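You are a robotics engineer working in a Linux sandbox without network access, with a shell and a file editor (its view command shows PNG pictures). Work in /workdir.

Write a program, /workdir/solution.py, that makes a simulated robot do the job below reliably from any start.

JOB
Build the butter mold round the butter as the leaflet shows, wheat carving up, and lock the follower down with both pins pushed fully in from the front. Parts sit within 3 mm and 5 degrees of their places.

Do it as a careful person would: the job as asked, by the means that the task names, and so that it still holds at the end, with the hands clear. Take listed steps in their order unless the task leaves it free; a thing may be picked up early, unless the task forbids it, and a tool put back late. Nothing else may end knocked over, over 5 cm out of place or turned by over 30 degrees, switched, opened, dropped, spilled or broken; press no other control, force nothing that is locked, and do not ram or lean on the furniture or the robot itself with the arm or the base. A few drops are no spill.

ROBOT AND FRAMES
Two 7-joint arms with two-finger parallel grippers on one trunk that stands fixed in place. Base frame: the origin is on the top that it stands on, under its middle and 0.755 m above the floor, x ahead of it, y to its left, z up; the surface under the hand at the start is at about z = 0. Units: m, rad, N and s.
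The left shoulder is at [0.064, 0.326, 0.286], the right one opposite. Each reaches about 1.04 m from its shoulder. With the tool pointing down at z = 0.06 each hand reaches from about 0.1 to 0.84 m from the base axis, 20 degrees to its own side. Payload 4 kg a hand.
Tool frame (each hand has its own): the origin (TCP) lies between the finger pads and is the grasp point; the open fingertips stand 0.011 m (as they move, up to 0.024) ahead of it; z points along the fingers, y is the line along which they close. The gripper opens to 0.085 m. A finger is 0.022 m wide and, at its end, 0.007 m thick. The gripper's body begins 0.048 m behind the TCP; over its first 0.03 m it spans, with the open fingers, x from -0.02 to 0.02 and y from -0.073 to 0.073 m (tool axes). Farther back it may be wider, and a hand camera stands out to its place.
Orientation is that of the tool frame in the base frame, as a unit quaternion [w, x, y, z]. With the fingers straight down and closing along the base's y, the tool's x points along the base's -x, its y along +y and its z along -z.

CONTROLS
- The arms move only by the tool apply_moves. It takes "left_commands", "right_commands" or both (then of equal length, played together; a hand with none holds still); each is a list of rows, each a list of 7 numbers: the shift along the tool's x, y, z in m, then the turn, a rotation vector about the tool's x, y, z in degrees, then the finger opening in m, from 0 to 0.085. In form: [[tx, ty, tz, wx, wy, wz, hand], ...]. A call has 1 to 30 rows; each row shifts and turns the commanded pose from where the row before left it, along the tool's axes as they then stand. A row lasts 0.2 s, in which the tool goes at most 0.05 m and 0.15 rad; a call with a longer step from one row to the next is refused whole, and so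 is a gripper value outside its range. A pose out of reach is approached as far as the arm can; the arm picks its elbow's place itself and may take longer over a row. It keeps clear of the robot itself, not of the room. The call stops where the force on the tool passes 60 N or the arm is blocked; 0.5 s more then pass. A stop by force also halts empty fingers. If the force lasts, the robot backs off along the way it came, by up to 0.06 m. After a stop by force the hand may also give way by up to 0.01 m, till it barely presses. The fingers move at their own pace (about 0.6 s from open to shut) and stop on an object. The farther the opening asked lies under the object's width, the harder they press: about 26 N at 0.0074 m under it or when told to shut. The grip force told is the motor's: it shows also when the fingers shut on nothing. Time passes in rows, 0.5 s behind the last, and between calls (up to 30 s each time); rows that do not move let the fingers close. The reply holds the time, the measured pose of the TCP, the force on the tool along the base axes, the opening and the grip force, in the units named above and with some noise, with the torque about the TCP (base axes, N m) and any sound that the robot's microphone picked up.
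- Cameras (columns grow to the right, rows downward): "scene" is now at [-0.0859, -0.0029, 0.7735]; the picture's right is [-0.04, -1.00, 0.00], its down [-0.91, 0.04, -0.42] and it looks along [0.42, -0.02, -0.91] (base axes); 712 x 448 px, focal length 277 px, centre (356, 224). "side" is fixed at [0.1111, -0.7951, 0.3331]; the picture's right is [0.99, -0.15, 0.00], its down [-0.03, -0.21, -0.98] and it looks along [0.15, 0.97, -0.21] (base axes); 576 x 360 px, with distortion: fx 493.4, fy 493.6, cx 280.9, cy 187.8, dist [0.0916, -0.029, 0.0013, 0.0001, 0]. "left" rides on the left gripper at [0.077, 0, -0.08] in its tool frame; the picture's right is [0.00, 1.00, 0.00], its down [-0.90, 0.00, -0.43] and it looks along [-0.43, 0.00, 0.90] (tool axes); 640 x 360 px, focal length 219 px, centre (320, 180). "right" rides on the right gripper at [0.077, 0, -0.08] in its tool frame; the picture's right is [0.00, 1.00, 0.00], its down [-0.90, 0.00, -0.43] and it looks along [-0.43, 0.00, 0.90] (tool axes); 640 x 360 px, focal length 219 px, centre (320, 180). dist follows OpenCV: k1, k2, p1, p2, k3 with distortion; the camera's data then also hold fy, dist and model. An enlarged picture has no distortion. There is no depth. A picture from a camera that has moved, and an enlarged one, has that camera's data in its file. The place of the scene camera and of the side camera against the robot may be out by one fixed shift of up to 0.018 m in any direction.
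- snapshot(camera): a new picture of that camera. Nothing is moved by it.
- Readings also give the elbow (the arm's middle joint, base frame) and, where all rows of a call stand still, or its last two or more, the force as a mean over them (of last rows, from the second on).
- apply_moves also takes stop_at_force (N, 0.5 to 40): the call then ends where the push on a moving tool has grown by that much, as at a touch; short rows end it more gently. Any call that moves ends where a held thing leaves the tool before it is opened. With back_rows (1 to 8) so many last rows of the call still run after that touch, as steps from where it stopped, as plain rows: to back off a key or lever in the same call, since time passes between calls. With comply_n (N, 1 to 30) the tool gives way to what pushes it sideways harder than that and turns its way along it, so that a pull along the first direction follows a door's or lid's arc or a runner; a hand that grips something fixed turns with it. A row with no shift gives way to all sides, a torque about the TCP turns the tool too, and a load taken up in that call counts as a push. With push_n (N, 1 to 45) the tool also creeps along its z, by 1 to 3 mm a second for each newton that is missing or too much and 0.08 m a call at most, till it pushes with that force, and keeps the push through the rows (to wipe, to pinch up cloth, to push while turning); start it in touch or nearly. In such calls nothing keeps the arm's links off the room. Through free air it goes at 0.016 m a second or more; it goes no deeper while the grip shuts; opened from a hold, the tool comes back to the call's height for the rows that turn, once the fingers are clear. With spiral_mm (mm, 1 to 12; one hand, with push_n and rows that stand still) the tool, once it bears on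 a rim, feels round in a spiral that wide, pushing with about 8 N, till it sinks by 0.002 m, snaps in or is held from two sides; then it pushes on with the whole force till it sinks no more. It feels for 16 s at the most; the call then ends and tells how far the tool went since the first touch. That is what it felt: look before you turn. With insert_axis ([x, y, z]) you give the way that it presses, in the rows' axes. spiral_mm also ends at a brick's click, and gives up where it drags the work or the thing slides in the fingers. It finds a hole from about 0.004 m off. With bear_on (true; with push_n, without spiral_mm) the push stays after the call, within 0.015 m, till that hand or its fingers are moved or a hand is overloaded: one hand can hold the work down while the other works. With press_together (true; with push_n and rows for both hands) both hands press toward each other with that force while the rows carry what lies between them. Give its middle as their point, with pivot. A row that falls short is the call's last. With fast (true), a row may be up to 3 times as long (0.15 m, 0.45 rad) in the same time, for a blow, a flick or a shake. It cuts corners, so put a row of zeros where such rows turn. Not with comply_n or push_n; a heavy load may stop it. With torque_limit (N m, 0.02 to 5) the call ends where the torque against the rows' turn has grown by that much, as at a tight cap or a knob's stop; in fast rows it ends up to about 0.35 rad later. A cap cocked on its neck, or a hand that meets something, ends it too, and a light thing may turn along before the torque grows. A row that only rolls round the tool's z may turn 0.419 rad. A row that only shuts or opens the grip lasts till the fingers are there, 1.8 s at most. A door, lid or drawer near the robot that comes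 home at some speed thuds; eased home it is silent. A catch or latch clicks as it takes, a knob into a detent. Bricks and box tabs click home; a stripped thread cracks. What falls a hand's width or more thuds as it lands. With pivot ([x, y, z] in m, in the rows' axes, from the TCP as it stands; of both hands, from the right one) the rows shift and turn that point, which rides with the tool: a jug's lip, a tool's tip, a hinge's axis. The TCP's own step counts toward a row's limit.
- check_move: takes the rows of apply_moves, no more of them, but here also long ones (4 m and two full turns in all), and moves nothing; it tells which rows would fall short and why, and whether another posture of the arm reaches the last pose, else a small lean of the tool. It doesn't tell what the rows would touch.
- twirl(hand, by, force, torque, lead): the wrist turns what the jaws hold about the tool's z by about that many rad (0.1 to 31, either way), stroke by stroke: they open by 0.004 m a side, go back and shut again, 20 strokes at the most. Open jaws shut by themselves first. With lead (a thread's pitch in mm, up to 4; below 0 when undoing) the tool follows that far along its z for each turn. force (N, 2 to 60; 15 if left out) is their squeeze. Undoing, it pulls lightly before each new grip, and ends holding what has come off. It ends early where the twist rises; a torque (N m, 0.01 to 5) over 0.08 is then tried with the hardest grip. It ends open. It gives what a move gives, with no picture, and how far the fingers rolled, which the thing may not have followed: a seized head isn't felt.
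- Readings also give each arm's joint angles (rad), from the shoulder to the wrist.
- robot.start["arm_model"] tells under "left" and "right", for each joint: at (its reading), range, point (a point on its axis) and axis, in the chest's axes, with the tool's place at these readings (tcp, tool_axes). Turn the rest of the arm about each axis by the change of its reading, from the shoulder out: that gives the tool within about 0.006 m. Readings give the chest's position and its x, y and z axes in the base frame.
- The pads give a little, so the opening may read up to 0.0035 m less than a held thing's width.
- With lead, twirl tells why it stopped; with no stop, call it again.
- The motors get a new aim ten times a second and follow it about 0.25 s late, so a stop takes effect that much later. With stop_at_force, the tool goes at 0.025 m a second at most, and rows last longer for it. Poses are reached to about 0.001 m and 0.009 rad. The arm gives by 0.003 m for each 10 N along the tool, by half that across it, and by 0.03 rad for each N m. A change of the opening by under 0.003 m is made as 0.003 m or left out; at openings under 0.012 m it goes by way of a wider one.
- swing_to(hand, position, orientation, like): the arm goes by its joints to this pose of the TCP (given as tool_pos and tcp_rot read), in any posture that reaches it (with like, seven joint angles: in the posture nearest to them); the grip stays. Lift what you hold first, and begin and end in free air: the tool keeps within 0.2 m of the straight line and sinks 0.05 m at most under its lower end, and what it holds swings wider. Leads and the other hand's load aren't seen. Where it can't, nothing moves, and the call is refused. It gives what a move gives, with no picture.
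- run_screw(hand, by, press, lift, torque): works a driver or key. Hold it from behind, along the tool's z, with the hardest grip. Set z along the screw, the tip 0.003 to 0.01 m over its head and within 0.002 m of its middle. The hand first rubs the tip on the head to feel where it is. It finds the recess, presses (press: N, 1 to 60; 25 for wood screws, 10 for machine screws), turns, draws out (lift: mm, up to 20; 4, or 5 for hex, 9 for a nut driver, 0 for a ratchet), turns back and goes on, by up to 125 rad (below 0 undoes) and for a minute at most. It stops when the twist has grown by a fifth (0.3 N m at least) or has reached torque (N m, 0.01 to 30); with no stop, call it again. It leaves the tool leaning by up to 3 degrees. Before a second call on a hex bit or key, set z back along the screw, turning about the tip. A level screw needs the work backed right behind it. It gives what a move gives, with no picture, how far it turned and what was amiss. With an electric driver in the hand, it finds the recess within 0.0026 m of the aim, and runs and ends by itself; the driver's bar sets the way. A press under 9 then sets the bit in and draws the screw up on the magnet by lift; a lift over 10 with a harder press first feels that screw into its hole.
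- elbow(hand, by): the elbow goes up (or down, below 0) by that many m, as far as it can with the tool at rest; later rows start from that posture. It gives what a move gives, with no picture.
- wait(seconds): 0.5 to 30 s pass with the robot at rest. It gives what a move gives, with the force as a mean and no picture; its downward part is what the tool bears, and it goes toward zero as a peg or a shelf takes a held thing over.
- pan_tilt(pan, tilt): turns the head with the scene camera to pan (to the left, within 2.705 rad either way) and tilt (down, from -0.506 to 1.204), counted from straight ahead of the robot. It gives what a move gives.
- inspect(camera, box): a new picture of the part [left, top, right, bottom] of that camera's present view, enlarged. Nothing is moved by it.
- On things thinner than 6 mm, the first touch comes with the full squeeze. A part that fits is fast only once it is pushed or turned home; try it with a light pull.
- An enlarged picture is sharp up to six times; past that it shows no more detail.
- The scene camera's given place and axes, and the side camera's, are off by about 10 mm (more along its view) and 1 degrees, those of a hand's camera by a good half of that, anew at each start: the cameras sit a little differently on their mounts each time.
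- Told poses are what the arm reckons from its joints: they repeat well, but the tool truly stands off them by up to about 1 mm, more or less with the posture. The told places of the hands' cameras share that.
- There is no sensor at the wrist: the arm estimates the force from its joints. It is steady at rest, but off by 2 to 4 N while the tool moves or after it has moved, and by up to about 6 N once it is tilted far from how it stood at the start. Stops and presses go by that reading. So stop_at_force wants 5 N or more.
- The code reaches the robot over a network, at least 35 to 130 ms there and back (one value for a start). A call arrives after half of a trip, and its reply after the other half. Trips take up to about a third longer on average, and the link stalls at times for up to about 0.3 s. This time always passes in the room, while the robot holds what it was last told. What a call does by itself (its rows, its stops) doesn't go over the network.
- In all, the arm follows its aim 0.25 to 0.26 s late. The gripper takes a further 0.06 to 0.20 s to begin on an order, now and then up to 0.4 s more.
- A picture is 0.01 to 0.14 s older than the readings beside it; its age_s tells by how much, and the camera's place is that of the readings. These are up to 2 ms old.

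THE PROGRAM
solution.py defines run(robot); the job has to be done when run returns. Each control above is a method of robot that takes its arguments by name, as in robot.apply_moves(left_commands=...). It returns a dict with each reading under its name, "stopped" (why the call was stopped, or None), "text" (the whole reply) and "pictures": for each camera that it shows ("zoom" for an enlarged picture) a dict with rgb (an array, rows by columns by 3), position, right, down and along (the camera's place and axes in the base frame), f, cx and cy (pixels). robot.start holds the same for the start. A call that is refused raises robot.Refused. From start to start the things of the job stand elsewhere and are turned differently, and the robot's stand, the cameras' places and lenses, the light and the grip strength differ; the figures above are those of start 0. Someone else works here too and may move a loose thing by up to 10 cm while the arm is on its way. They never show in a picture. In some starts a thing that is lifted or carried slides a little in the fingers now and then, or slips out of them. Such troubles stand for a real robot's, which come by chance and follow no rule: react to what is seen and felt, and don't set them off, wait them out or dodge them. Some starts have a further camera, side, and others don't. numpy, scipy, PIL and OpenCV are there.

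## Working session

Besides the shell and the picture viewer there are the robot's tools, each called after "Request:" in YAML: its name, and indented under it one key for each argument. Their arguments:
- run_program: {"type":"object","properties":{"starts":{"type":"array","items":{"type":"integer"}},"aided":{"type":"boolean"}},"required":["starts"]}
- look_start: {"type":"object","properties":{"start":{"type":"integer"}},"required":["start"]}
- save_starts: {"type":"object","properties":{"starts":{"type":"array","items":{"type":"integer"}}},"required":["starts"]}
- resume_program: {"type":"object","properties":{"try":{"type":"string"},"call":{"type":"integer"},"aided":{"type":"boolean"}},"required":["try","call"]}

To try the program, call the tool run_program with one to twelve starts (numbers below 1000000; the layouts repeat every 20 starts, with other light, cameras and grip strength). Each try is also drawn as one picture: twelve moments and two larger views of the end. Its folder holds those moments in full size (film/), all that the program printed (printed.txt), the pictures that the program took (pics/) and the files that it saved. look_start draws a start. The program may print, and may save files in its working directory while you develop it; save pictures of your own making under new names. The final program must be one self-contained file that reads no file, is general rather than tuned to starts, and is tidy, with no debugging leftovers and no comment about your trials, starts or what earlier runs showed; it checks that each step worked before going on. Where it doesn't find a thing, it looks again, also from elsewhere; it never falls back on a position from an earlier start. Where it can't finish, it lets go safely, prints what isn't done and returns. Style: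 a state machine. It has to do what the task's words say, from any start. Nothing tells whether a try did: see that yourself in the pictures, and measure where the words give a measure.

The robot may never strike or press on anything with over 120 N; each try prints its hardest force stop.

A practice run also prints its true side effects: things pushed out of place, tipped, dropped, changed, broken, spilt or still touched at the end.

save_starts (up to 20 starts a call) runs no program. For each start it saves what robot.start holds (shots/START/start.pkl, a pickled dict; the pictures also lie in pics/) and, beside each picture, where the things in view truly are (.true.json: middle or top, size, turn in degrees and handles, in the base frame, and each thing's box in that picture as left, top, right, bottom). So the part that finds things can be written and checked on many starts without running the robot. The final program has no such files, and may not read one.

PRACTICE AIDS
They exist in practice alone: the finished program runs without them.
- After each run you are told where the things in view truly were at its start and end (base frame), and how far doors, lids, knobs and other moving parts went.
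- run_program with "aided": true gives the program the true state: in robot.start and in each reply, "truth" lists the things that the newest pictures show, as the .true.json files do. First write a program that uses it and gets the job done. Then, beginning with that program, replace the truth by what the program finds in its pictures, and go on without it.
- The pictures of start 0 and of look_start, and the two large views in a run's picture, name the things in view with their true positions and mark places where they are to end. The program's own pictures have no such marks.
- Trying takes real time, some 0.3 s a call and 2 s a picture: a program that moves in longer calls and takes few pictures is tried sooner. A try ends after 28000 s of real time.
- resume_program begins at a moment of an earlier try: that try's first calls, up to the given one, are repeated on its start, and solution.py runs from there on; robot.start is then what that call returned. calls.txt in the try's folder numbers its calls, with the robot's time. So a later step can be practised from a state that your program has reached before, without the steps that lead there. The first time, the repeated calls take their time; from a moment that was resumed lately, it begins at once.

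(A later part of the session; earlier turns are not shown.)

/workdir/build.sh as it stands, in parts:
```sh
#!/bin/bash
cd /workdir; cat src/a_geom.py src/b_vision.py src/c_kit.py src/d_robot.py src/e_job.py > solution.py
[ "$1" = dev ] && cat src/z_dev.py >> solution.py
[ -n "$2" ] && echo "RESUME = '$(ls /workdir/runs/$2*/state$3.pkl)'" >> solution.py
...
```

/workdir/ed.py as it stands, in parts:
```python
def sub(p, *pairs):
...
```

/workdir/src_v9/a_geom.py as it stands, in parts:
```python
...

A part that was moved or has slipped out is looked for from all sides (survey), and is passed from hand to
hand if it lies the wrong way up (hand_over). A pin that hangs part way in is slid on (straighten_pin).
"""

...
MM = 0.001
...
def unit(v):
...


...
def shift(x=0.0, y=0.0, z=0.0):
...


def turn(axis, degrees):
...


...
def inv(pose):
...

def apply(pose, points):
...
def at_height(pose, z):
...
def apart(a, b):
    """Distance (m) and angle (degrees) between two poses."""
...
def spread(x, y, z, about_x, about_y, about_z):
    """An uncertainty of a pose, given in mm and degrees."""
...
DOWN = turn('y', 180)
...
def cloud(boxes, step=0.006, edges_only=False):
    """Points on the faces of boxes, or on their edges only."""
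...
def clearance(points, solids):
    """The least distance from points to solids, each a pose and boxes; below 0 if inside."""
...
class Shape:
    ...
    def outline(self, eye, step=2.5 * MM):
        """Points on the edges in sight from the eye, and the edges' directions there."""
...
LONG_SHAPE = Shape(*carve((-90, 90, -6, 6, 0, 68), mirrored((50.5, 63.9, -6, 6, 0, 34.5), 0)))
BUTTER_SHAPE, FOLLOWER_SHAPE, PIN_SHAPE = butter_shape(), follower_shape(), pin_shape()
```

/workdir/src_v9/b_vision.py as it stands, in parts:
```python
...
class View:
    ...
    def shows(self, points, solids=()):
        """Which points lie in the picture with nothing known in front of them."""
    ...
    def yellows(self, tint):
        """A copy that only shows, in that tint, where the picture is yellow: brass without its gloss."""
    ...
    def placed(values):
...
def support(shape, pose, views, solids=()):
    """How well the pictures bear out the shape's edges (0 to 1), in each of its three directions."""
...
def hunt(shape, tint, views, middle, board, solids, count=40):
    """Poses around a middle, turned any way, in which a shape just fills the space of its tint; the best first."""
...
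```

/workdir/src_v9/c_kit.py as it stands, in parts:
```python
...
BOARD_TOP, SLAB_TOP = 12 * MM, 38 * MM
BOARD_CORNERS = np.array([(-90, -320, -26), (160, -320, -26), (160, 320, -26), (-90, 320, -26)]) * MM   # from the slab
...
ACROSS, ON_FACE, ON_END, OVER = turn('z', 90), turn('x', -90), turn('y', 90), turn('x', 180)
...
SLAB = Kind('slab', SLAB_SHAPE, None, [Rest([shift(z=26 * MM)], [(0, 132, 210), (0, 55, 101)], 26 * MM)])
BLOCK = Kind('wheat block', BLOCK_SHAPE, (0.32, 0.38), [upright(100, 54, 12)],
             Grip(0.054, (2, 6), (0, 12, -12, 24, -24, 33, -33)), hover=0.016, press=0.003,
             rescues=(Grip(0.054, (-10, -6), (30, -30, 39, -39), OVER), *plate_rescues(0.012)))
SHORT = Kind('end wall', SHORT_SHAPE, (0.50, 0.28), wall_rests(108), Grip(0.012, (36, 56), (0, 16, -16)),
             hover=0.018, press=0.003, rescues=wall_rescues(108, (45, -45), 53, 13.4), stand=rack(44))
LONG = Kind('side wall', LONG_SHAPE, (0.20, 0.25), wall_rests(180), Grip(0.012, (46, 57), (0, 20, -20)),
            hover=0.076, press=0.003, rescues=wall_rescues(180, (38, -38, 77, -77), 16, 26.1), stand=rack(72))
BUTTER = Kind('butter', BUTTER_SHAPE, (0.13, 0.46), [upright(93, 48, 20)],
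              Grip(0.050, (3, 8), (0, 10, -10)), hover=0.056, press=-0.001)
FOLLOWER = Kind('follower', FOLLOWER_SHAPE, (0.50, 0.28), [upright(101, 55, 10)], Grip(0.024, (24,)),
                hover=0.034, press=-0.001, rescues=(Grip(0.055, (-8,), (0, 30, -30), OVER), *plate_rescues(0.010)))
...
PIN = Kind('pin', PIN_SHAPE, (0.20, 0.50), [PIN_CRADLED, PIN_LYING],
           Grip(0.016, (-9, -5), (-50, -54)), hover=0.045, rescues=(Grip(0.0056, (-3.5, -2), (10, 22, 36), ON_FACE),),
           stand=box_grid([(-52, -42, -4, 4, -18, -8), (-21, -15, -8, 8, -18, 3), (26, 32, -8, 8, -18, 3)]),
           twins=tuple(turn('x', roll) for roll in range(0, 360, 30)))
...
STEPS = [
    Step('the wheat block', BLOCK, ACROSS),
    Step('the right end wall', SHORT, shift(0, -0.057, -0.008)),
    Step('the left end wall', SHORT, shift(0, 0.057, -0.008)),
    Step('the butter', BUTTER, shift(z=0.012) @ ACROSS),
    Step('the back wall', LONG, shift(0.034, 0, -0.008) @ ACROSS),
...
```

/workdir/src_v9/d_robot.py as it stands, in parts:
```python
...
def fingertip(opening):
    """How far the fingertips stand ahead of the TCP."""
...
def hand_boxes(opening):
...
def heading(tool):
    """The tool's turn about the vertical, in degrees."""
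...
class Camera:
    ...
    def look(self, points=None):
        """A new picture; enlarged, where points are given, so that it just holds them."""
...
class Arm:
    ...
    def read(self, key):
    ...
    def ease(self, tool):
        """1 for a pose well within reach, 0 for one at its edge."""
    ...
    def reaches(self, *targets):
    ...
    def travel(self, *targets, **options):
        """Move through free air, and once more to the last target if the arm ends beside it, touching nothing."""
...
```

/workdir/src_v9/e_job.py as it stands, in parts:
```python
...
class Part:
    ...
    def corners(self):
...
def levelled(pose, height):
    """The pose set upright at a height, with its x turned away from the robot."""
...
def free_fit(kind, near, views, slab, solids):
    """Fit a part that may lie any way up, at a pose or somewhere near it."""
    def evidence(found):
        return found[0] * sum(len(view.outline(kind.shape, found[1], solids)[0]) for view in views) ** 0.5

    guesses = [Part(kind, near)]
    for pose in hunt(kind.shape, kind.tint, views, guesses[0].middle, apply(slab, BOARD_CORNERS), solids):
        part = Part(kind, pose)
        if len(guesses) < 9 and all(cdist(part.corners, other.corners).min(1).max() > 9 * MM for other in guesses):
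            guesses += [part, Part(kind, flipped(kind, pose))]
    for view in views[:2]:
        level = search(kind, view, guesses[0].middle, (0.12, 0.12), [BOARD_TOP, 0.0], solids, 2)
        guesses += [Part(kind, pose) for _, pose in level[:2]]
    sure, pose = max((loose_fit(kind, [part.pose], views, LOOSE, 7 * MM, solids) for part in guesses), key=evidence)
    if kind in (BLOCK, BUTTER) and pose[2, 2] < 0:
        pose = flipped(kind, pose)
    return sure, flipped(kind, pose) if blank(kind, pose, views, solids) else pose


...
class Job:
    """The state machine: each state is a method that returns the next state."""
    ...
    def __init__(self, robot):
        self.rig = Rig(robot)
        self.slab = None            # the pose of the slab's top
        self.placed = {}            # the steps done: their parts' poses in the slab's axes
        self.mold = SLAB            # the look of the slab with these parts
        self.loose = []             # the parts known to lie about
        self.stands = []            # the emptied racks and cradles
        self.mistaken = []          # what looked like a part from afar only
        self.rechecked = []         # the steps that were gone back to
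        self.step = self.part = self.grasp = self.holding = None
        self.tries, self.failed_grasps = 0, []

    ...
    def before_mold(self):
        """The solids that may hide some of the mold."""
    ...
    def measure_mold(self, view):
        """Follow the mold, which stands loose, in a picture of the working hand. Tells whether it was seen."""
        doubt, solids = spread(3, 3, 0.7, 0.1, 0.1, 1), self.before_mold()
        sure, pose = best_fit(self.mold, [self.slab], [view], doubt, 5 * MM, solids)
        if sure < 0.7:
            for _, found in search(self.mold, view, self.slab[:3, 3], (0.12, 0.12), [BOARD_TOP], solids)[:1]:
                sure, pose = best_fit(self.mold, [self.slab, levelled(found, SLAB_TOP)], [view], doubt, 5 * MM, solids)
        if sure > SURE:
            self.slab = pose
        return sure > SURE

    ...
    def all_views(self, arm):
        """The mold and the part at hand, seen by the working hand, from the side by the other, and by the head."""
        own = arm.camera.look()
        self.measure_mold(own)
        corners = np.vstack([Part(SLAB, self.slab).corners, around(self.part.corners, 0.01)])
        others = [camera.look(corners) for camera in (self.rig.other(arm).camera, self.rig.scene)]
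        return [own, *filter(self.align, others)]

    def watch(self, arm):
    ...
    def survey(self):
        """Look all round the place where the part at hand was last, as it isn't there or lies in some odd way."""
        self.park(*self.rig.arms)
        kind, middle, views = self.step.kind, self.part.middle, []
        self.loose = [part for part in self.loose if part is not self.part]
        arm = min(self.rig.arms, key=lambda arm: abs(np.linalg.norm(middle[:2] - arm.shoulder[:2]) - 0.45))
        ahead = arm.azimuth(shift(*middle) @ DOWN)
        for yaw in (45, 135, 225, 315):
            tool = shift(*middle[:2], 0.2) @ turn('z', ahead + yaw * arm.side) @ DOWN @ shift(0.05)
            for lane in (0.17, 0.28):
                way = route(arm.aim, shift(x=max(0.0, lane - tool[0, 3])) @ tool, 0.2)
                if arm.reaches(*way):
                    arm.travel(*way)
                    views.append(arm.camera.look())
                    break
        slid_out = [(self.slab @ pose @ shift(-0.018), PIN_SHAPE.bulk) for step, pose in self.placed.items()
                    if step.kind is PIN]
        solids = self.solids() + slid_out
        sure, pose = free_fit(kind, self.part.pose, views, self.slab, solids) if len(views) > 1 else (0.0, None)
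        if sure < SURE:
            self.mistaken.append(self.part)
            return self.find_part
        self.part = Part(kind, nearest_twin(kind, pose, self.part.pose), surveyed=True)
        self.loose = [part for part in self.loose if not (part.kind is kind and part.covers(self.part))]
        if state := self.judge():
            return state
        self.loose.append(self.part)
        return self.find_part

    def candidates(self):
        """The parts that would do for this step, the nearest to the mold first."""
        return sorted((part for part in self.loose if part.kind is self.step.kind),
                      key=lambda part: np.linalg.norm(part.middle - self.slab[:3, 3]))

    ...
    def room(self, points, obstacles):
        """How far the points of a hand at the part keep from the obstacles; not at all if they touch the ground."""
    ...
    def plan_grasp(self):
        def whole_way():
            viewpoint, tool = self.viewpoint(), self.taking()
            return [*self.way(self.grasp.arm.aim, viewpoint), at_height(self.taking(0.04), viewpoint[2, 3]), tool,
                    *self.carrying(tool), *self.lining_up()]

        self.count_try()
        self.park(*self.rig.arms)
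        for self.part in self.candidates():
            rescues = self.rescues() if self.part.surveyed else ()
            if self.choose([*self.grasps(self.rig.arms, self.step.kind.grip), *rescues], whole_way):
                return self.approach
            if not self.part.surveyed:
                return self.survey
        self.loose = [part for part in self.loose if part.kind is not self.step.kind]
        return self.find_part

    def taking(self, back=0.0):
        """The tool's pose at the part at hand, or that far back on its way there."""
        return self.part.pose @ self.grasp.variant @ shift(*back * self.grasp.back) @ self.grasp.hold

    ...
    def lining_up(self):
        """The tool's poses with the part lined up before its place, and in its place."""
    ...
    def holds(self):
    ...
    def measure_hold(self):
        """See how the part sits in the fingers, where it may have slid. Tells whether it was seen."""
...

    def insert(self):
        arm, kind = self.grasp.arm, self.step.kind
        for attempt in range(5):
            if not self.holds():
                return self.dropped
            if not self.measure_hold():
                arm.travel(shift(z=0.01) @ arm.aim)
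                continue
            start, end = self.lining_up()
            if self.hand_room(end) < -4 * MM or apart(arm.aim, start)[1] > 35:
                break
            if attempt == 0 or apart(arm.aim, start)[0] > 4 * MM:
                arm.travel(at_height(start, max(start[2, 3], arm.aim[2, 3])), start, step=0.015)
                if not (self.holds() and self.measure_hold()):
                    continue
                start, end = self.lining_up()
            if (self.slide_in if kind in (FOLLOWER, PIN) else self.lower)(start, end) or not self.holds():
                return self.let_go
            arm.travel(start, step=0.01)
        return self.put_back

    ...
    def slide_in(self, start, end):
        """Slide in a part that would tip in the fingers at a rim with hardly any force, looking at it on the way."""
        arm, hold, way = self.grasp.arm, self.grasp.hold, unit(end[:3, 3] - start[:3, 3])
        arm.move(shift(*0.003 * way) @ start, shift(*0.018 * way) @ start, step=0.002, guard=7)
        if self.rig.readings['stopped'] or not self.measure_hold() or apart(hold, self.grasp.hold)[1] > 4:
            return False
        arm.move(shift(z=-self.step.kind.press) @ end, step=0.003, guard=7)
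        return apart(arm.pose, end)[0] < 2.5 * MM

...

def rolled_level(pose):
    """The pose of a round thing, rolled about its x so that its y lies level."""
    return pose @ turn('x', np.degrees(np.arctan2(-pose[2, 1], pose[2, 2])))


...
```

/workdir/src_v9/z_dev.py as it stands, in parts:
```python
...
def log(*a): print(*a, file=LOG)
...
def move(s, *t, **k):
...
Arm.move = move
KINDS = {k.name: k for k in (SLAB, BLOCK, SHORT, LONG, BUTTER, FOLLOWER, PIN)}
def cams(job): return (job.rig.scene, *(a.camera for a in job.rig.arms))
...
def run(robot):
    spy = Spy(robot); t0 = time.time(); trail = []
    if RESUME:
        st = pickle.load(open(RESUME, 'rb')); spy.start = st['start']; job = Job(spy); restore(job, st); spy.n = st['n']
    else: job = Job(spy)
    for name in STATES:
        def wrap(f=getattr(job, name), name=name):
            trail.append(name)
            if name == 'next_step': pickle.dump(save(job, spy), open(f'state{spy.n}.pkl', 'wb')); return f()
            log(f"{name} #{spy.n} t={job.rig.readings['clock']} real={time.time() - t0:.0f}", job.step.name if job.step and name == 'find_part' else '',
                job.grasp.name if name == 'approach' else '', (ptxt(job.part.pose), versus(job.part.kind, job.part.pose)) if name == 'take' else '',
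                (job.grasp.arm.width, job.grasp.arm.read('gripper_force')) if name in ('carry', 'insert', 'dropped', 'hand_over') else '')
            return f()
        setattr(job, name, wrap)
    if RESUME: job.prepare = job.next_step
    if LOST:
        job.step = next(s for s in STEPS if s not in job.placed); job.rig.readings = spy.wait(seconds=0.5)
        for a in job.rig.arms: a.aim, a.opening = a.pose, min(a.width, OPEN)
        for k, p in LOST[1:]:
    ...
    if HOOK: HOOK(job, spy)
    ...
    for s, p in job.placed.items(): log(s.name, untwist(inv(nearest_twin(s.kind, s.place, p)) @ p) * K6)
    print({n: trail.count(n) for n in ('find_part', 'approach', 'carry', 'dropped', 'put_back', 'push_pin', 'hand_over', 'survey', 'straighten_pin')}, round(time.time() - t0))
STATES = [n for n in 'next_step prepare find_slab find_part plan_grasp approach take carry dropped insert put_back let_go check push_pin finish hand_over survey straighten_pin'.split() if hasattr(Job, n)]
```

View /tmp/o.png

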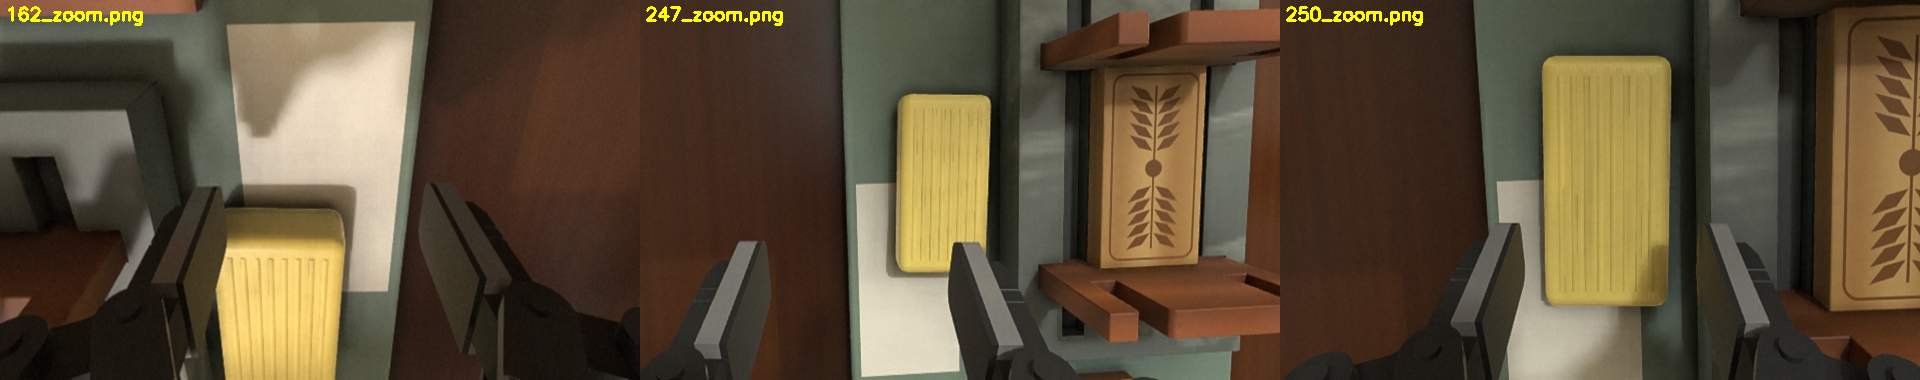

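```bash
cd /workdir; python - <<'EOF'
from ed import sub
sub('e_job.py',
# hunt for a pin
("""    guesses = [Part(kind, near)]
    for pose in hunt(kind.shape, kind.tint, views, guesses[0].middle, apply(slab, BOARD_CORNERS), solids):
""","""    guesses = [Part(kind, near)]
    sights = [view.yellows(kind.tint) for view in views] if kind is PIN else views
    for pose in hunt(kind.shape, kind.tint, sights, guesses[0].middle, apply(slab, BOARD_CORNERS), solids):
"""),
("""        slid_out = [(self.slab @ pose @ shift(-0.018), PIN_SHAPE.bulk) for step, pose in self.placed.items()
                    if step.kind is PIN]
        solids = self.solids() + slid_out
""","""        solids = [*self.solids(), *self.lookalikes()]
"""),
("""    def candidates(self):
""","""    def lookalikes(self):
        \"\"\"Solids round what would pass for a loose pin: the other pin, should it have slid out, and pale rims.\"\"\"
        for step, pose in self.placed.items() if self.step.kind is PIN else ():
            if step.kind is PIN:
                yield self.slab @ pose @ shift(-0.018), PIN_SHAPE.bulk
            elif step.kind is LONG:
                yield self.slab @ pose, LONG_SHAPE.bulk + [-4 * MM, 4 * MM]

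    def candidates(self):
"""),
# thin views
("""Tells whether it was seen.\"\"\"
        doubt, solids = spread(3, 3, 0.7, 0.1, 0.1, 1), self.before_mold()
""","""Tells whether enough of it shows.\"\"\"
        doubt, solids = spread(3, 3, 0.7, 0.1, 0.1, 1), self.before_mold()
        if len(view.outline(self.mold.shape, self.slab, solids)[0]) < 240:
            return False
"""),
("""        return [own, *filter(self.align, others)]
""","""        aligned = list(filter(self.align, others))
        self.intact = support(self.mold.shape, self.slab, [own, *others], self.before_mold())
        return [own, *aligned]
"""),
("""        self.mold = SLAB            # the look of the slab with these parts
""","""        self.mold = SLAB            # the look of the slab with these parts
        self.intact = 0.0           # how well the last pictures bore that look out
"""),
("""    def insert(self):
        arm, kind = self.grasp.arm, self.step.kind
        for attempt in range(5):
            if not self.holds():
""","""    def pass_over_mold(self):
        \"\"\"Measure the mold from above, for a hand whose camera shows little of it from before the holes.\"\"\"
        arm, here, over = self.grasp.arm, self.grasp.arm.aim, shift(0.028, 0, 0.085) @ self.lining_up()[1]
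        corner = at_height(here, over[2, 3])
        if arm.reaches(corner, over):
            arm.travel(corner, over, step=0.025)
            self.measure_mold(arm.camera.look())
            arm.travel(corner, here, step=0.015)

    def insert(self):
        arm, kind = self.grasp.arm, self.step.kind
        for attempt in range(5):
            if kind is PIN and self.holds() and not self.measure_mold(arm.camera.look()):
                self.pass_over_mold()
            if not self.holds():
"""),
("""        \"\"\"Slide in a part that would tip in the fingers at a rim with hardly any force, looking at it on the way.\"\"\"
        arm, hold, way = self.grasp.arm, self.grasp.hold, unit(end[:3, 3] - start[:3, 3])
""","""        \"\"\"Slide in a part, looking on the way: at a rim it would tip, or tip the walls, with hardly any force.\"\"\"
        arm, hold, intact, way = self.grasp.arm, self.grasp.hold, self.intact, unit(end[:3, 3] - start[:3, 3])
"""),
("""        if self.rig.readings['stopped'] or not self.measure_hold() or apart(hold, self.grasp.hold)[1] > 4:
            return False
""","""        if self.rig.readings['stopped'] or not self.measure_hold():
            return False
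        if apart(hold, self.grasp.hold)[1] > 4 or self.intact < 0.8 * intact:
            return False
"""),
# pushing clear
("""        for self.part in self.candidates():
            rescues =""","""        for self.part in self.candidates():
            if self.part.surveyed and self.plan_push():
                return self.push_clear
            rescues ="""),
("""    def taking(self, back=0.0):
""","""    def finger_room(self, pose):
        \"\"\"The most room that the hand would have in its usual grip, if the part at hand lay at that pose.\"\"\"
        grip, obstacles = self.step.kind.grip, self.obstacles()
        hand = cloud(hand_boxes(grip.opening), 0.008)
        return max(clearance(apply(pose @ twin @ grip.hold(offset, grip.tips[0]), hand), obstacles)
                   for offset in grip.offsets for twin in self.step.kind.twins)

    def pushes(self):
        \"\"\"The shut fingers' starts and ends for sliding the part at hand to a roomy place, the shortest first.\"\"\"
        part, obstacles, fingers = self.part, self.obstacles(), cloud(hand_boxes(0.0), 0.008)
        body, halves = apply(part.pose, cloud(part.kind.shape.bulk)), part.kind.shape.corners.max(0)
        least = min(clearance(body, obstacles), 3 * MM) - 0.5 * MM
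        for length, side, slant in itertools.product(np.arange(0.03, 0.14, 0.02), range(4), (0, 0.27, -0.27)):
            facing, aim = levelled(part.pose, BOARD_TOP) @ turn('z', 90 * side), np.array([1, slant, 0])
            way = facing[:3, :3] @ unit(aim)
            slides = [shift(*distance * way) for distance in np.linspace(0, length, 8)]
            if not on_board(inv(self.slab) @ slides[-1] @ part.pose) or self.finger_room(slides[-1] @ part.pose) < 4 * MM:
                continue
            behind = facing @ shift(*-(halves[side % 2] + 0.019) * aim) @ shift(z=0.004 + fingertip(0.0))
            for start in (behind @ turn('z', yaw) @ DOWN for yaw in (90, -90)):
                if all(clearance(apply(slide, body), obstacles) > least
                       and clearance(apply(slide @ start, fingers), obstacles) > 3 * MM for slide in slides):
                    yield start, shift(*(length + 0.009) * way) @ start

    def plan_push(self):
        \"\"\"Settle on a push, if the part at hand lies flat on the board and leaves the fingers no room.\"\"\"
        pose = self.part.pose
        flat = self.step.kind in (BLOCK, BUTTER) and pose[2, 2] > 0.99 and abs(pose[2, 3] - BOARD_TOP) < 4 * MM
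        for start, end in self.pushes() if flat and self.finger_room(pose) < 1.5 * MM else ():
            for arm in self.rig.arms:
                if arm.ease(start) > 0.3 and arm.reaches(*self.way(arm.aim, start), end):
                    self.push = arm, start, end
                    return True
        return False

    def push_clear(self):
        arm, start, end = self.push
        arm.travel(*self.way(arm.aim, shift(z=0.04) @ start), opening=0.0)
        if arm.move(start, step=0.005, guard=7):
            arm.move(end, step=0.003, guard=6)
            self.part.pose = shift(*(arm.aim - start)[:3, 3]) @ self.part.pose
            arm.move(shift(*0.008 * unit((start - end)[:3, 3])) @ arm.aim, step=0.008)
        arm.move(shift(z=0.04) @ arm.aim, step=0.015)
        return self.survey

    def taking(self, back=0.0):
"""),
("self.step = self.part = self.grasp = self.holding = None","self.step = self.part = self.grasp = self.push = self.holding = None"),
("""def rolled_level(pose):
""","""def on_board(pose):
    \"\"\"Whether a pose, in the slab's axes, lies well within the board's edges.\"\"\"
    return (np.abs(pose[:3, 3] - BOARD_CORNERS.mean(0)) < np.ptp(BOARD_CORNERS, axis=0) / 2 - 0.025)[:2].all()


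def rolled_level(pose):
"""),
)
sub('a_geom.py',("""A part that was moved or has slipped out is looked for from all sides (survey), and is passed from hand to
hand if it lies the wrong way up (hand_over). A pin that hangs part way in is slid on (straighten_pin).
""","""A part that was moved or has slipped out is looked for from all sides (survey). It is slid into the open if
it leaves the fingers no room (push_clear), and passed from hand to hand if it lies the wrong way up
(hand_over). A pin that hangs part way in is slid on (straighten_pin).
"""))
sub('z_dev.py',("hand_over survey straighten_pin'.split()","hand_over survey straighten_pin push_clear'.split()"),("'survey', 'straighten_pin')}","'survey', 'straighten_pin', 'push_clear')}"),
("KINDS = {k.name","""_av = Job.all_views
def all_views(s, arm): v = _av(s, arm); log('    intact', round(float(s.intact), 2), len(v)); return v
Job.all_views = all_views
_po = Job.pass_over_mold
def pass_over_mold(s): log('    pass_over_mold'); return _po(s)
Job.pass_over_mold = pass_over_mold
KINDS = {k.name"""))
EOF
cat > rp8.py <<'EOF'
from rp import *
j=Job.__new__(Job); j.slab=shift(0.265,-0.02,SLAB_TOP); j.placed={s:s.place for s in STEPS[:3]}; j.step=STEPS[3]
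j.loose=[Part(FOLLOWER,shift(.3,.135,BOARD_TOP)),Part(LONG,shift(.33,-.235,BOARD_TOP)@ACROSS),Part(LONG,shift(.395,-.235,BOARD_TOP)@ACROSS)]
j.stands=[(shift(.355,y,BOARD_TOP),SHORT.stand) for y in (.265,.2)]
for x,y,yaw in ((105,7,-2),(100,7,0),(92,7,0),(93,60,0),(100,-40,5),(110,-60,-10),(112,100,0),(123,65,0),(120,0,60),(115,0,90),(108,30,15)):
    j.part=Part(BUTTER,shift(.265+x*MM,-.02+y*MM,BOARD_TOP)@turn('z',yaw)@ACROSS); t=time.time()
    r=j.finger_room(j.part.pose); p=next(j.pushes(),None)
    print((x,y,yaw),'room',round(r*1e3,1),None if p is None else ((p[0]-j.slab)[:3,3]*1e3,(p[1]-p[0])[:3,3]*1e3,round(heading(p[0]))),round(time.time()-t,1))
EOF
python rp8.py; ./build.sh dev; awk 'length>120' src/e_job.py
```

```text
(105, 7, -2) room -4.0 (array([ 84.74, -58.83,   1.72]), array([11.47, 37.27,  0.  ]), 178) 0.1
(100, 7, 0) room -4.0 (array([82.04, 73.5 ,  1.72]), array([ 15.38, -56.96,   0.  ]), 0) 0.3
(92, 7, 0) room -4.9 None 1.0
(93, 60, 0) room -5.0 None 1.0
(100, -40, 5) room -4.8 None 1.0
(110, -60, -10) room 1.5 (array([  98.45, -125.49,    1.72]), array([ 6.77, 38.41,  0.  ]), 170) 0.1
(112, 100, 0) room 3.0 None 0.7
(123, 65, 0) room 4.0 (array([123.  , 131.5 ,   1.72]), array([  0., -39.,   0.]), 0) 0.0
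(120, 0, 60) room 20.0 (array([108.29, -44.05,   1.72]), array([10.02, 37.69,  0.  ]), 150) 0.0
(115, 0, 90) room 20.0 (array([115.  , -44.  ,   1.72]), array([ 0., 39.,  0.]), 180) 0.0
(108, 30, 15) room 0.2 (array([90.79, 94.23,  1.72]), array([ 10.09, -37.67,   0.  ]), 15) 0.1
2071 solution.py
            if not on_board(inv(self.slab) @ slides[-1] @ part.pose) or self.finger_room(slides[-1] @ part.pose) < 4 * MM:
```

```bash
cd /workdir; python - <<'EOF'
from ed import sub
sub('e_job.py',
("""        for length, side, slant in itertools.product(np.arange(0.03, 0.14, 0.02), range(4), (0, 0.27, -0.27)):
""","""        for length, side, slant in itertools.product(np.arange(0.03, 0.16, 0.015), range(4), np.linspace(-0.26, 0.26, 7)):
"""),
("""            if not on_board(inv(self.slab) @ slides[-1] @ part.pose) or self.finger_room(slides[-1] @ part.pose) < 4 * MM:
""","""            goal = slides[-1] @ part.pose
            if not on_board(inv(self.slab) @ goal) or self.finger_room(goal) < 3 * MM:
"""))
sub('e_job.py',("""        for length, side, slant in itertools.product(np.arange(0.03, 0.16, 0.015), range(4), np.linspace(-0.26, 0.26, 7)):
""","""        slants = 0, 0.09, -0.09, 0.18, -0.18, 0.26, -0.26
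        for length, slant, side in itertools.product(np.arange(0.03, 0.16, 0.015), slants, range(4)):
"""))
EOF
python rp8.py
```

```text
(105, 7, -2) room -4.0 (array([ 85.4 , -58.86,   1.72]), array([11.13, 37.38,  0.  ]), 178) 0.5
(100, 7, 0) room -4.0 (array([ 82.71, -59.5 ,   1.72]), array([17.36, 66.78,  0.  ]), 180) 1.3
(92, 7, 0) room -4.9 None 3.6
(93, 60, 0) room -5.0 None 3.6
(100, -40, 5) room -4.8 None 3.9
(110, -60, -10) room 1.5 (array([  98.45, -125.49,    1.72]), array([ 6.77, 38.41,  0.  ]), 170) 0.1
(112, 100, 0) room 3.0 (array([106.01, 166.5 ,   1.72]), array([  3.5 , -38.84,   0.  ]), 0) 0.1
(123, 65, 0) room 4.0 (array([123.  , 131.5 ,   1.72]), array([  0., -39.,   0.]), 0) 0.0
(120, 0, 60) room 20.0 (array([101.43, -40.09,   1.72]), array([16.39, 35.39,  0.  ]), 150) 0.1
(115, 0, 90) room 20.0 (array([115.  , -44.  ,   1.72]), array([ 0., 39.,  0.]), 180) 0.1
(108, 30, 15) room 0.2 (array([90.79, 94.23,  1.72]), array([ 10.09, -37.67,   0.  ]), 15) 0.1
```

```bash
cd /workdir; python - <<'EOF'
import re
s=open('src/e_job.py').read()
a=s.index('    def pushes(self):'); b=s.index('    def plan_push(self):')
s=s[:a]+'''    def pushes(self):
        """The shut fingers' starts and ends for sliding the part at hand to a roomy place, else to a roomier one."""
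        part, obstacles, fingers = self.part, self.obstacles(), cloud(hand_boxes(0.0), 0.008)
        body, halves = apply(part.pose, cloud(part.kind.shape.bulk)), part.kind.shape.corners.max(0)
        gap, lengths = clearance(body, obstacles), np.arange(0.03, 0.16, 0.015)
        aims = [np.array([1, slant, 0]) for slant in (0, 0.09, -0.09, 0.18, -0.18, 0.26, -0.26)]
        helps = (lambda slide: self.finger_room(slide @ part.pose) > 3 * MM,
                 lambda slide: clearance(apply(slide, body), obstacles) > gap + 10 * MM)
        for helpful, length, aim, side in itertools.product(helps, lengths, aims, range(4)):
            facing = levelled(part.pose, BOARD_TOP) @ turn('z', 90 * side)
            way = facing[:3, :3] @ unit(aim)
            slides = [shift(*distance * way) for distance in np.linspace(0, length, 8)]
            if not (on_board(inv(self.slab) @ slides[-1] @ part.pose) and helpful(slides[-1])):
                continue
            behind = facing @ shift(*-(halves[side % 2] + 0.019) * aim) @ shift(z=0.004 + fingertip(0.0))
            for start in (behind @ turn('z', yaw) @ DOWN for yaw in (90, -90)):
                if all(clearance(apply(slide, body), obstacles) > min(gap, 3 * MM) - 0.5 * MM
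                       and clearance(apply(slide @ start, fingers), obstacles) > 2.5 * MM for slide in slides):
                    yield start, shift(*(length + 0.009) * way) @ start

'''+s[b:]
open('src/e_job.py','w').write(s)
EOF
python rp8.py; ./build.sh dev; awk 'length>120' src/e_job.py
```

```text
(105, 7, -2) room -4.0 (array([ 85.4 , -58.86,   1.72]), array([11.13, 37.38,  0.  ]), 178) 0.5
(100, 7, 0) room -4.0 (array([ 82.71, -59.5 ,   1.72]), array([17.36, 66.78,  0.  ]), 180) 1.5
(92, 7, 0) room -4.9 (array([80.03, 73.5 ,  1.72]), array([ 12.22, -67.91,   0.  ]), 0) 4.7
(93, 60, 0) room -5.0 None 4.5
(100, -40, 5) room -4.8 (array([  93.87, -107.29,    1.72]), array([ 10.34, 113.53,   0.  ]), -175) 4.7
(110, -60, -10) room 1.5 (array([  98.45, -125.49,    1.72]), array([ 6.77, 38.41,  0.  ]), 170) 0.1
(112, 100, 0) room 3.0 (array([106.01, 166.5 ,   1.72]), array([  3.5 , -38.84,   0.  ]), 0) 0.1
(123, 65, 0) room 4.0 (array([123.  , 131.5 ,   1.72]), array([  0., -39.,   0.]), 0) 0.1
(120, 0, 60) room 20.0 (array([101.43, -40.09,   1.72]), array([16.39, 35.39,  0.  ]), 150) 0.2
(115, 0, 90) room 20.0 (array([115.  , -44.  ,   1.72]), array([ 0., 39.,  0.]), 180) 0.1
(108, 30, 15) room 0.2 (array([90.79, 94.23,  1.72]), array([ 10.09, -37.67,   0.  ]), 15) 0.1
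2074 solution.py
```

Request:
run_program:
  starts: [814,813]
  aided: true

```text
start 814: the program ran to its end; ended at 754 s after 455 calls; force stops 0; side effects: none; picture: runs/063_start814/film.png
truly, at the start (base frame, m): carved wheat block middle [0.212, 0.256, 0.018], turned -140.0 degrees; short end wall middle [0.355, 0.265, 0.046], turned 0.0 degrees; long side wall middle [0.33, -0.235, 0.046], turned -90.0 degrees; locking pin middle [0.236, -0.19, 0.03], turned -90.0 degrees; short end wall middle [0.355, 0.2, 0.046], turned 0.0 degrees; long side wall middle [0.395, -0.235, 0.046], turned -90.0 degrees; locking pin middle [0.236, -0.265, 0.03], turned -90.0 degrees; worked butter middle [0.388, 0.045, 0.023], turned -90.0 degrees; follower middle [0.3, 0.135, 0.039], turned 0.0 degrees; dinner candle middle [0.645, 0.343, 0.238], turned 105.0 degrees; leaflet middle [0.665, 0.05, 0.133], turned -90.0 degrees; candlestick middle [0.646, 0.342, 0.07], turned -79.0 degrees; soapstone slab middle [0.265, -0.02, 0.028], turned -90.0 degrees; butter making board middle [0.3, -0.02, 0.017], turned -90.0 degrees; dinner candle middle [0.699, 0.518, 0.238], turned 102.0 degrees
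truly, at the end (base frame, m): carved wheat block middle [0.265, -0.02, 0.044], turned -90.0 degrees; short end wall middle [0.266, 0.037, 0.064], turned 0.0 degrees; long side wall middle [0.299, -0.019, 0.064], turned -90.0 degrees; locking pin middle [0.259, 0.011, 0.086], turned -90.0 degrees; short end wall middle [0.266, -0.077, 0.064], turned 0.0 degrees; long side wall middle [0.231, -0.02, 0.064], turned -90.0 degrees; locking pin middle [0.259, -0.051, 0.086], turned -90.0 degrees; worked butter middle [0.265, -0.02, 0.061], turned -90.0 degrees; follower middle [0.265, -0.02, 0.099], turned 90.0 degrees; dinner candle middle [0.645, 0.343, 0.238], turned 105.0 degrees; dinner candle middle [0.699, 0.518, 0.238], turned 102.0 degrees; salt shaker middle [0.567, -0.682, 0.06], turned -116.0 degrees
truly, parts that move: serving turntable turns from 0 (shut) to 360 (open) degrees: -0 at the start, -0 to -0 on the way, -0 at the end
the wheat block slipped out of the fingers; looking for it
The mold is built and both pins are in.
{'find_part': 10, 'approach': 10, 'carry': 10, 'dropped': 1, 'put_back': 0, 'push_pin': 2, 'hand_over': 0, 'survey': 1, 'straighten_pin': 0, 'push_clear': 0} 718

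start 813: the program ran to its end; ended at 700 s after 409 calls; force stops 0; side effects: none; picture: runs/063_start813/film.png
truly, at the start (base frame, m): carved wheat block middle [0.205, 0.154, 0.018], turned 159.0 degrees; short end wall middle [0.355, 0.165, 0.046], turned 0.0 degrees; long side wall middle [0.33, -0.335, 0.046], turned -90.0 degrees; locking pin middle [0.236, -0.29, 0.03], turned -90.0 degrees; short end wall middle [0.355, 0.1, 0.046], turned 0.0 degrees; long side wall middle [0.395, -0.335, 0.046], turned -90.0 degrees; locking pin middle [0.236, -0.365, 0.03], turned -90.0 degrees; worked butter middle [0.387, -0.119, 0.023], turned 75.0 degrees; follower middle [0.3, 0.035, 0.039], turned 0.0 degrees; dinner candle middle [0.655, 0.255, 0.238], turned 105.0 degrees; leaflet middle [0.665, -0.05, 0.133], turned -90.0 degrees; serving turntable middle [0.615, -0.673, 0.022], turned to -0.0 degrees (shut 0.0, open 360.0); butter making board middle [0.3, -0.12, 0.017], turned -90.0 degrees; soapstone slab middle [0.265, -0.12, 0.028], turned -90.0 degrees; candlestick middle [0.656, 0.254, 0.07], turned -79.0 degrees; dinner candle middle [0.651, 0.431, 0.238], turned 104.0 degrees
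truly, at the end (base frame, m): carved wheat block middle [0.265, -0.12, 0.044], turned 90.0 degrees; short end wall middle [0.266, -0.063, 0.064], turned 0.0 degrees; long side wall middle [0.299, -0.12, 0.064], turned -90.0 degrees; locking pin middle [0.259, -0.09, 0.086], turned -90.0 degrees; short end wall middle [0.266, -0.177, 0.064], turned 0.0 degrees; long side wall middle [0.231, -0.12, 0.064], turned -90.0 degrees; locking pin middle [0.259, -0.151, 0.086], turned -90.0 degrees; worked butter middle [0.265, -0.12, 0.061], turned 90.0 degrees; follower middle [0.266, -0.12, 0.099], turned -90.0 degrees; dinner candle middle [0.651, 0.431, 0.238], turned 104.0 degrees; dinner candle middle [0.655, 0.255, 0.238], turned 105.0 degrees
truly, parts that move: serving turntable turns from 0 (shut) to 360 (open) degrees: -0 at the start, -0 to -0 on the way, -0 at the end
The mold is built and both pins are in.
{'find_part': 9, 'approach': 10, 'carry': 9, 'dropped': 0, 'put_back': 0, 'push_pin': 2, 'hand_over': 0, 'survey': 0, 'straighten_pin': 0, 'push_clear': 0} 669
```

```bash
cd /workdir && ls && wc -l src/*.py && grep -n -E "intact|pass_over" runs/063_start81*/log.txt | head -50
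```

```text
__pycache__
base2.py
build.sh
e1.py
e2.py
e3.py
e4.py
e5.py
e6.py
e7.py
e8.py
ed.py
fin.py
h1.py
h2.py
h3.py
h4.py
h5.py
h6.py
h7.py
h8.py
lg.sh
lg2.sh
lg3.sh
lib0.py
m1.py
m2.py
m3.py
m4.py
meas.py
mont.py
p1.py
p2.py
p3.py
pics
proto.py
proto2.py
pv.py
rp.py
rp1.py
rp2.py
rp3.py
rp4.py
rp5.py
rp6.py
rp7.py
rp8.py
runs
s1.png
s2.png
sheet.py
shots
sol_dev.py
solution.py
solution_v7_clean.py
solution_v8_clean.py
src
src_v1
src_v2
src_v3
src_v4
src_v5
src_v6
src_v7
src_v8
src_v9
start0
summ.py
t0.py
t1.py
t10.py
t11.py
t12.py
t13.py
t14.py
t15.py
t16.py
t17.py
t18.py
t19.py
t2.py
t20.py
t21.py
t22.py
t23.py
t24.py
t25.py
t26.py
t27.py
t28.py
t29.py
t3.py
t30.py
t31.py
t32.py
t33.py
t34.py
t35.py
t36.py
t37.py
t38.py
t39.py
t4.py
t40.py
t41.py
t42.py
t43.py
t44.py
t45.py
t46.py
t47.py
t48.py
t49.py
t5.py
t50.py
t51.py
t52.py
t53.py
t54.py
t55.py
t56.py
t57.pkl
t57.py
t6.py
t7.py
t8.py
t9.py
v
vis0.py
   260 src/a_geom.py
   263 src/b_vision.py
   136 src/c_kit.py
   258 src/d_robot.py
  1022 src/e_job.py
   135 src/z_dev.py
  2074 total
runs/063_start813/log.txt:22:    intact 0.95 3
runs/063_start813/log.txt:25:    intact 0.95 3
runs/063_start813/log.txt:32:    intact 0.95 3
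runs/063_start813/log.txt:47:    intact 0.89 3
runs/063_start813/log.txt:50:    intact 0.93 3
runs/063_start813/log.txt:57:    intact 0.92 3
runs/063_start813/log.txt:73:    intact 0.91 3
runs/063_start813/log.txt:77:    intact 0.92 3
runs/063_start813/log.txt:84:    intact 0.94 3
runs/063_start813/log.txt:100:    intact 0.9 3
runs/063_start813/log.txt:103:    intact 0.9 3
runs/063_start813/log.txt:109:    intact 0.91 3
runs/063_start813/log.txt:124:    intact 0.9 3
runs/063_start813/log.txt:127:    intact 0.91 3
runs/063_start813/log.txt:134:    intact 0.91 3
runs/063_start813/log.txt:149:    intact 0.91 3
runs/063_start813/log.txt:152:    intact 0.91 3
runs/063_start813/log.txt:159:    intact 0.9 3
runs/063_start813/log.txt:174:    intact 0.9 3
runs/063_start813/log.txt:177:    intact 0.89 3
runs/063_start813/log.txt:181:    intact 0.89 3
runs/063_start813/log.txt:187:    intact 0.9 3
runs/063_start813/log.txt:207:    intact 0.89 3
runs/063_start813/log.txt:210:    intact 0.89 3
runs/063_start813/log.txt:214:    intact 0.89 3
runs/063_start813/log.txt:220:    intact 0.89 3
runs/063_start813/log.txt:226:    intact 0.9 3
runs/063_start813/log.txt:256:    intact 0.89 3
runs/063_start813/log.txt:259:    intact 0.89 3
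runs/063_start813/log.txt:263:    intact 0.88 3
runs/063_start813/log.txt:269:    intact 0.9 3
runs/063_start813/log.txt:275:    intact 0.9 3
runs/063_start814/log.txt:41:    intact 0.94 3
runs/063_start814/log.txt:44:    intact 0.94 3
runs/063_start814/log.txt:51:    intact 0.93 3
runs/063_start814/log.txt:66:    intact 0.88 3
runs/063_start814/log.txt:69:    intact 0.91 3
runs/063_start814/log.txt:76:    intact 0.89 3
runs/063_start814/log.txt:91:    intact 0.88 3
runs/063_start814/log.txt:95:    intact 0.89 3
runs/063_start814/log.txt:103:    intact 0.87 3
runs/063_start814/log.txt:119:    intact 0.89 3
runs/063_start814/log.txt:123:    intact 0.88 3
runs/063_start814/log.txt:129:    intact 0.88 3
runs/063_start814/log.txt:144:    intact 0.86 3
runs/063_start814/log.txt:147:    intact 0.87 3
runs/063_start814/log.txt:154:    intact 0.88 3
runs/063_start814/log.txt:169:    intact 0.9 3
runs/063_start814/log.txt:172:    intact 0.9 3
runs/063_start814/log.txt:179:    intact 0.89 3
```

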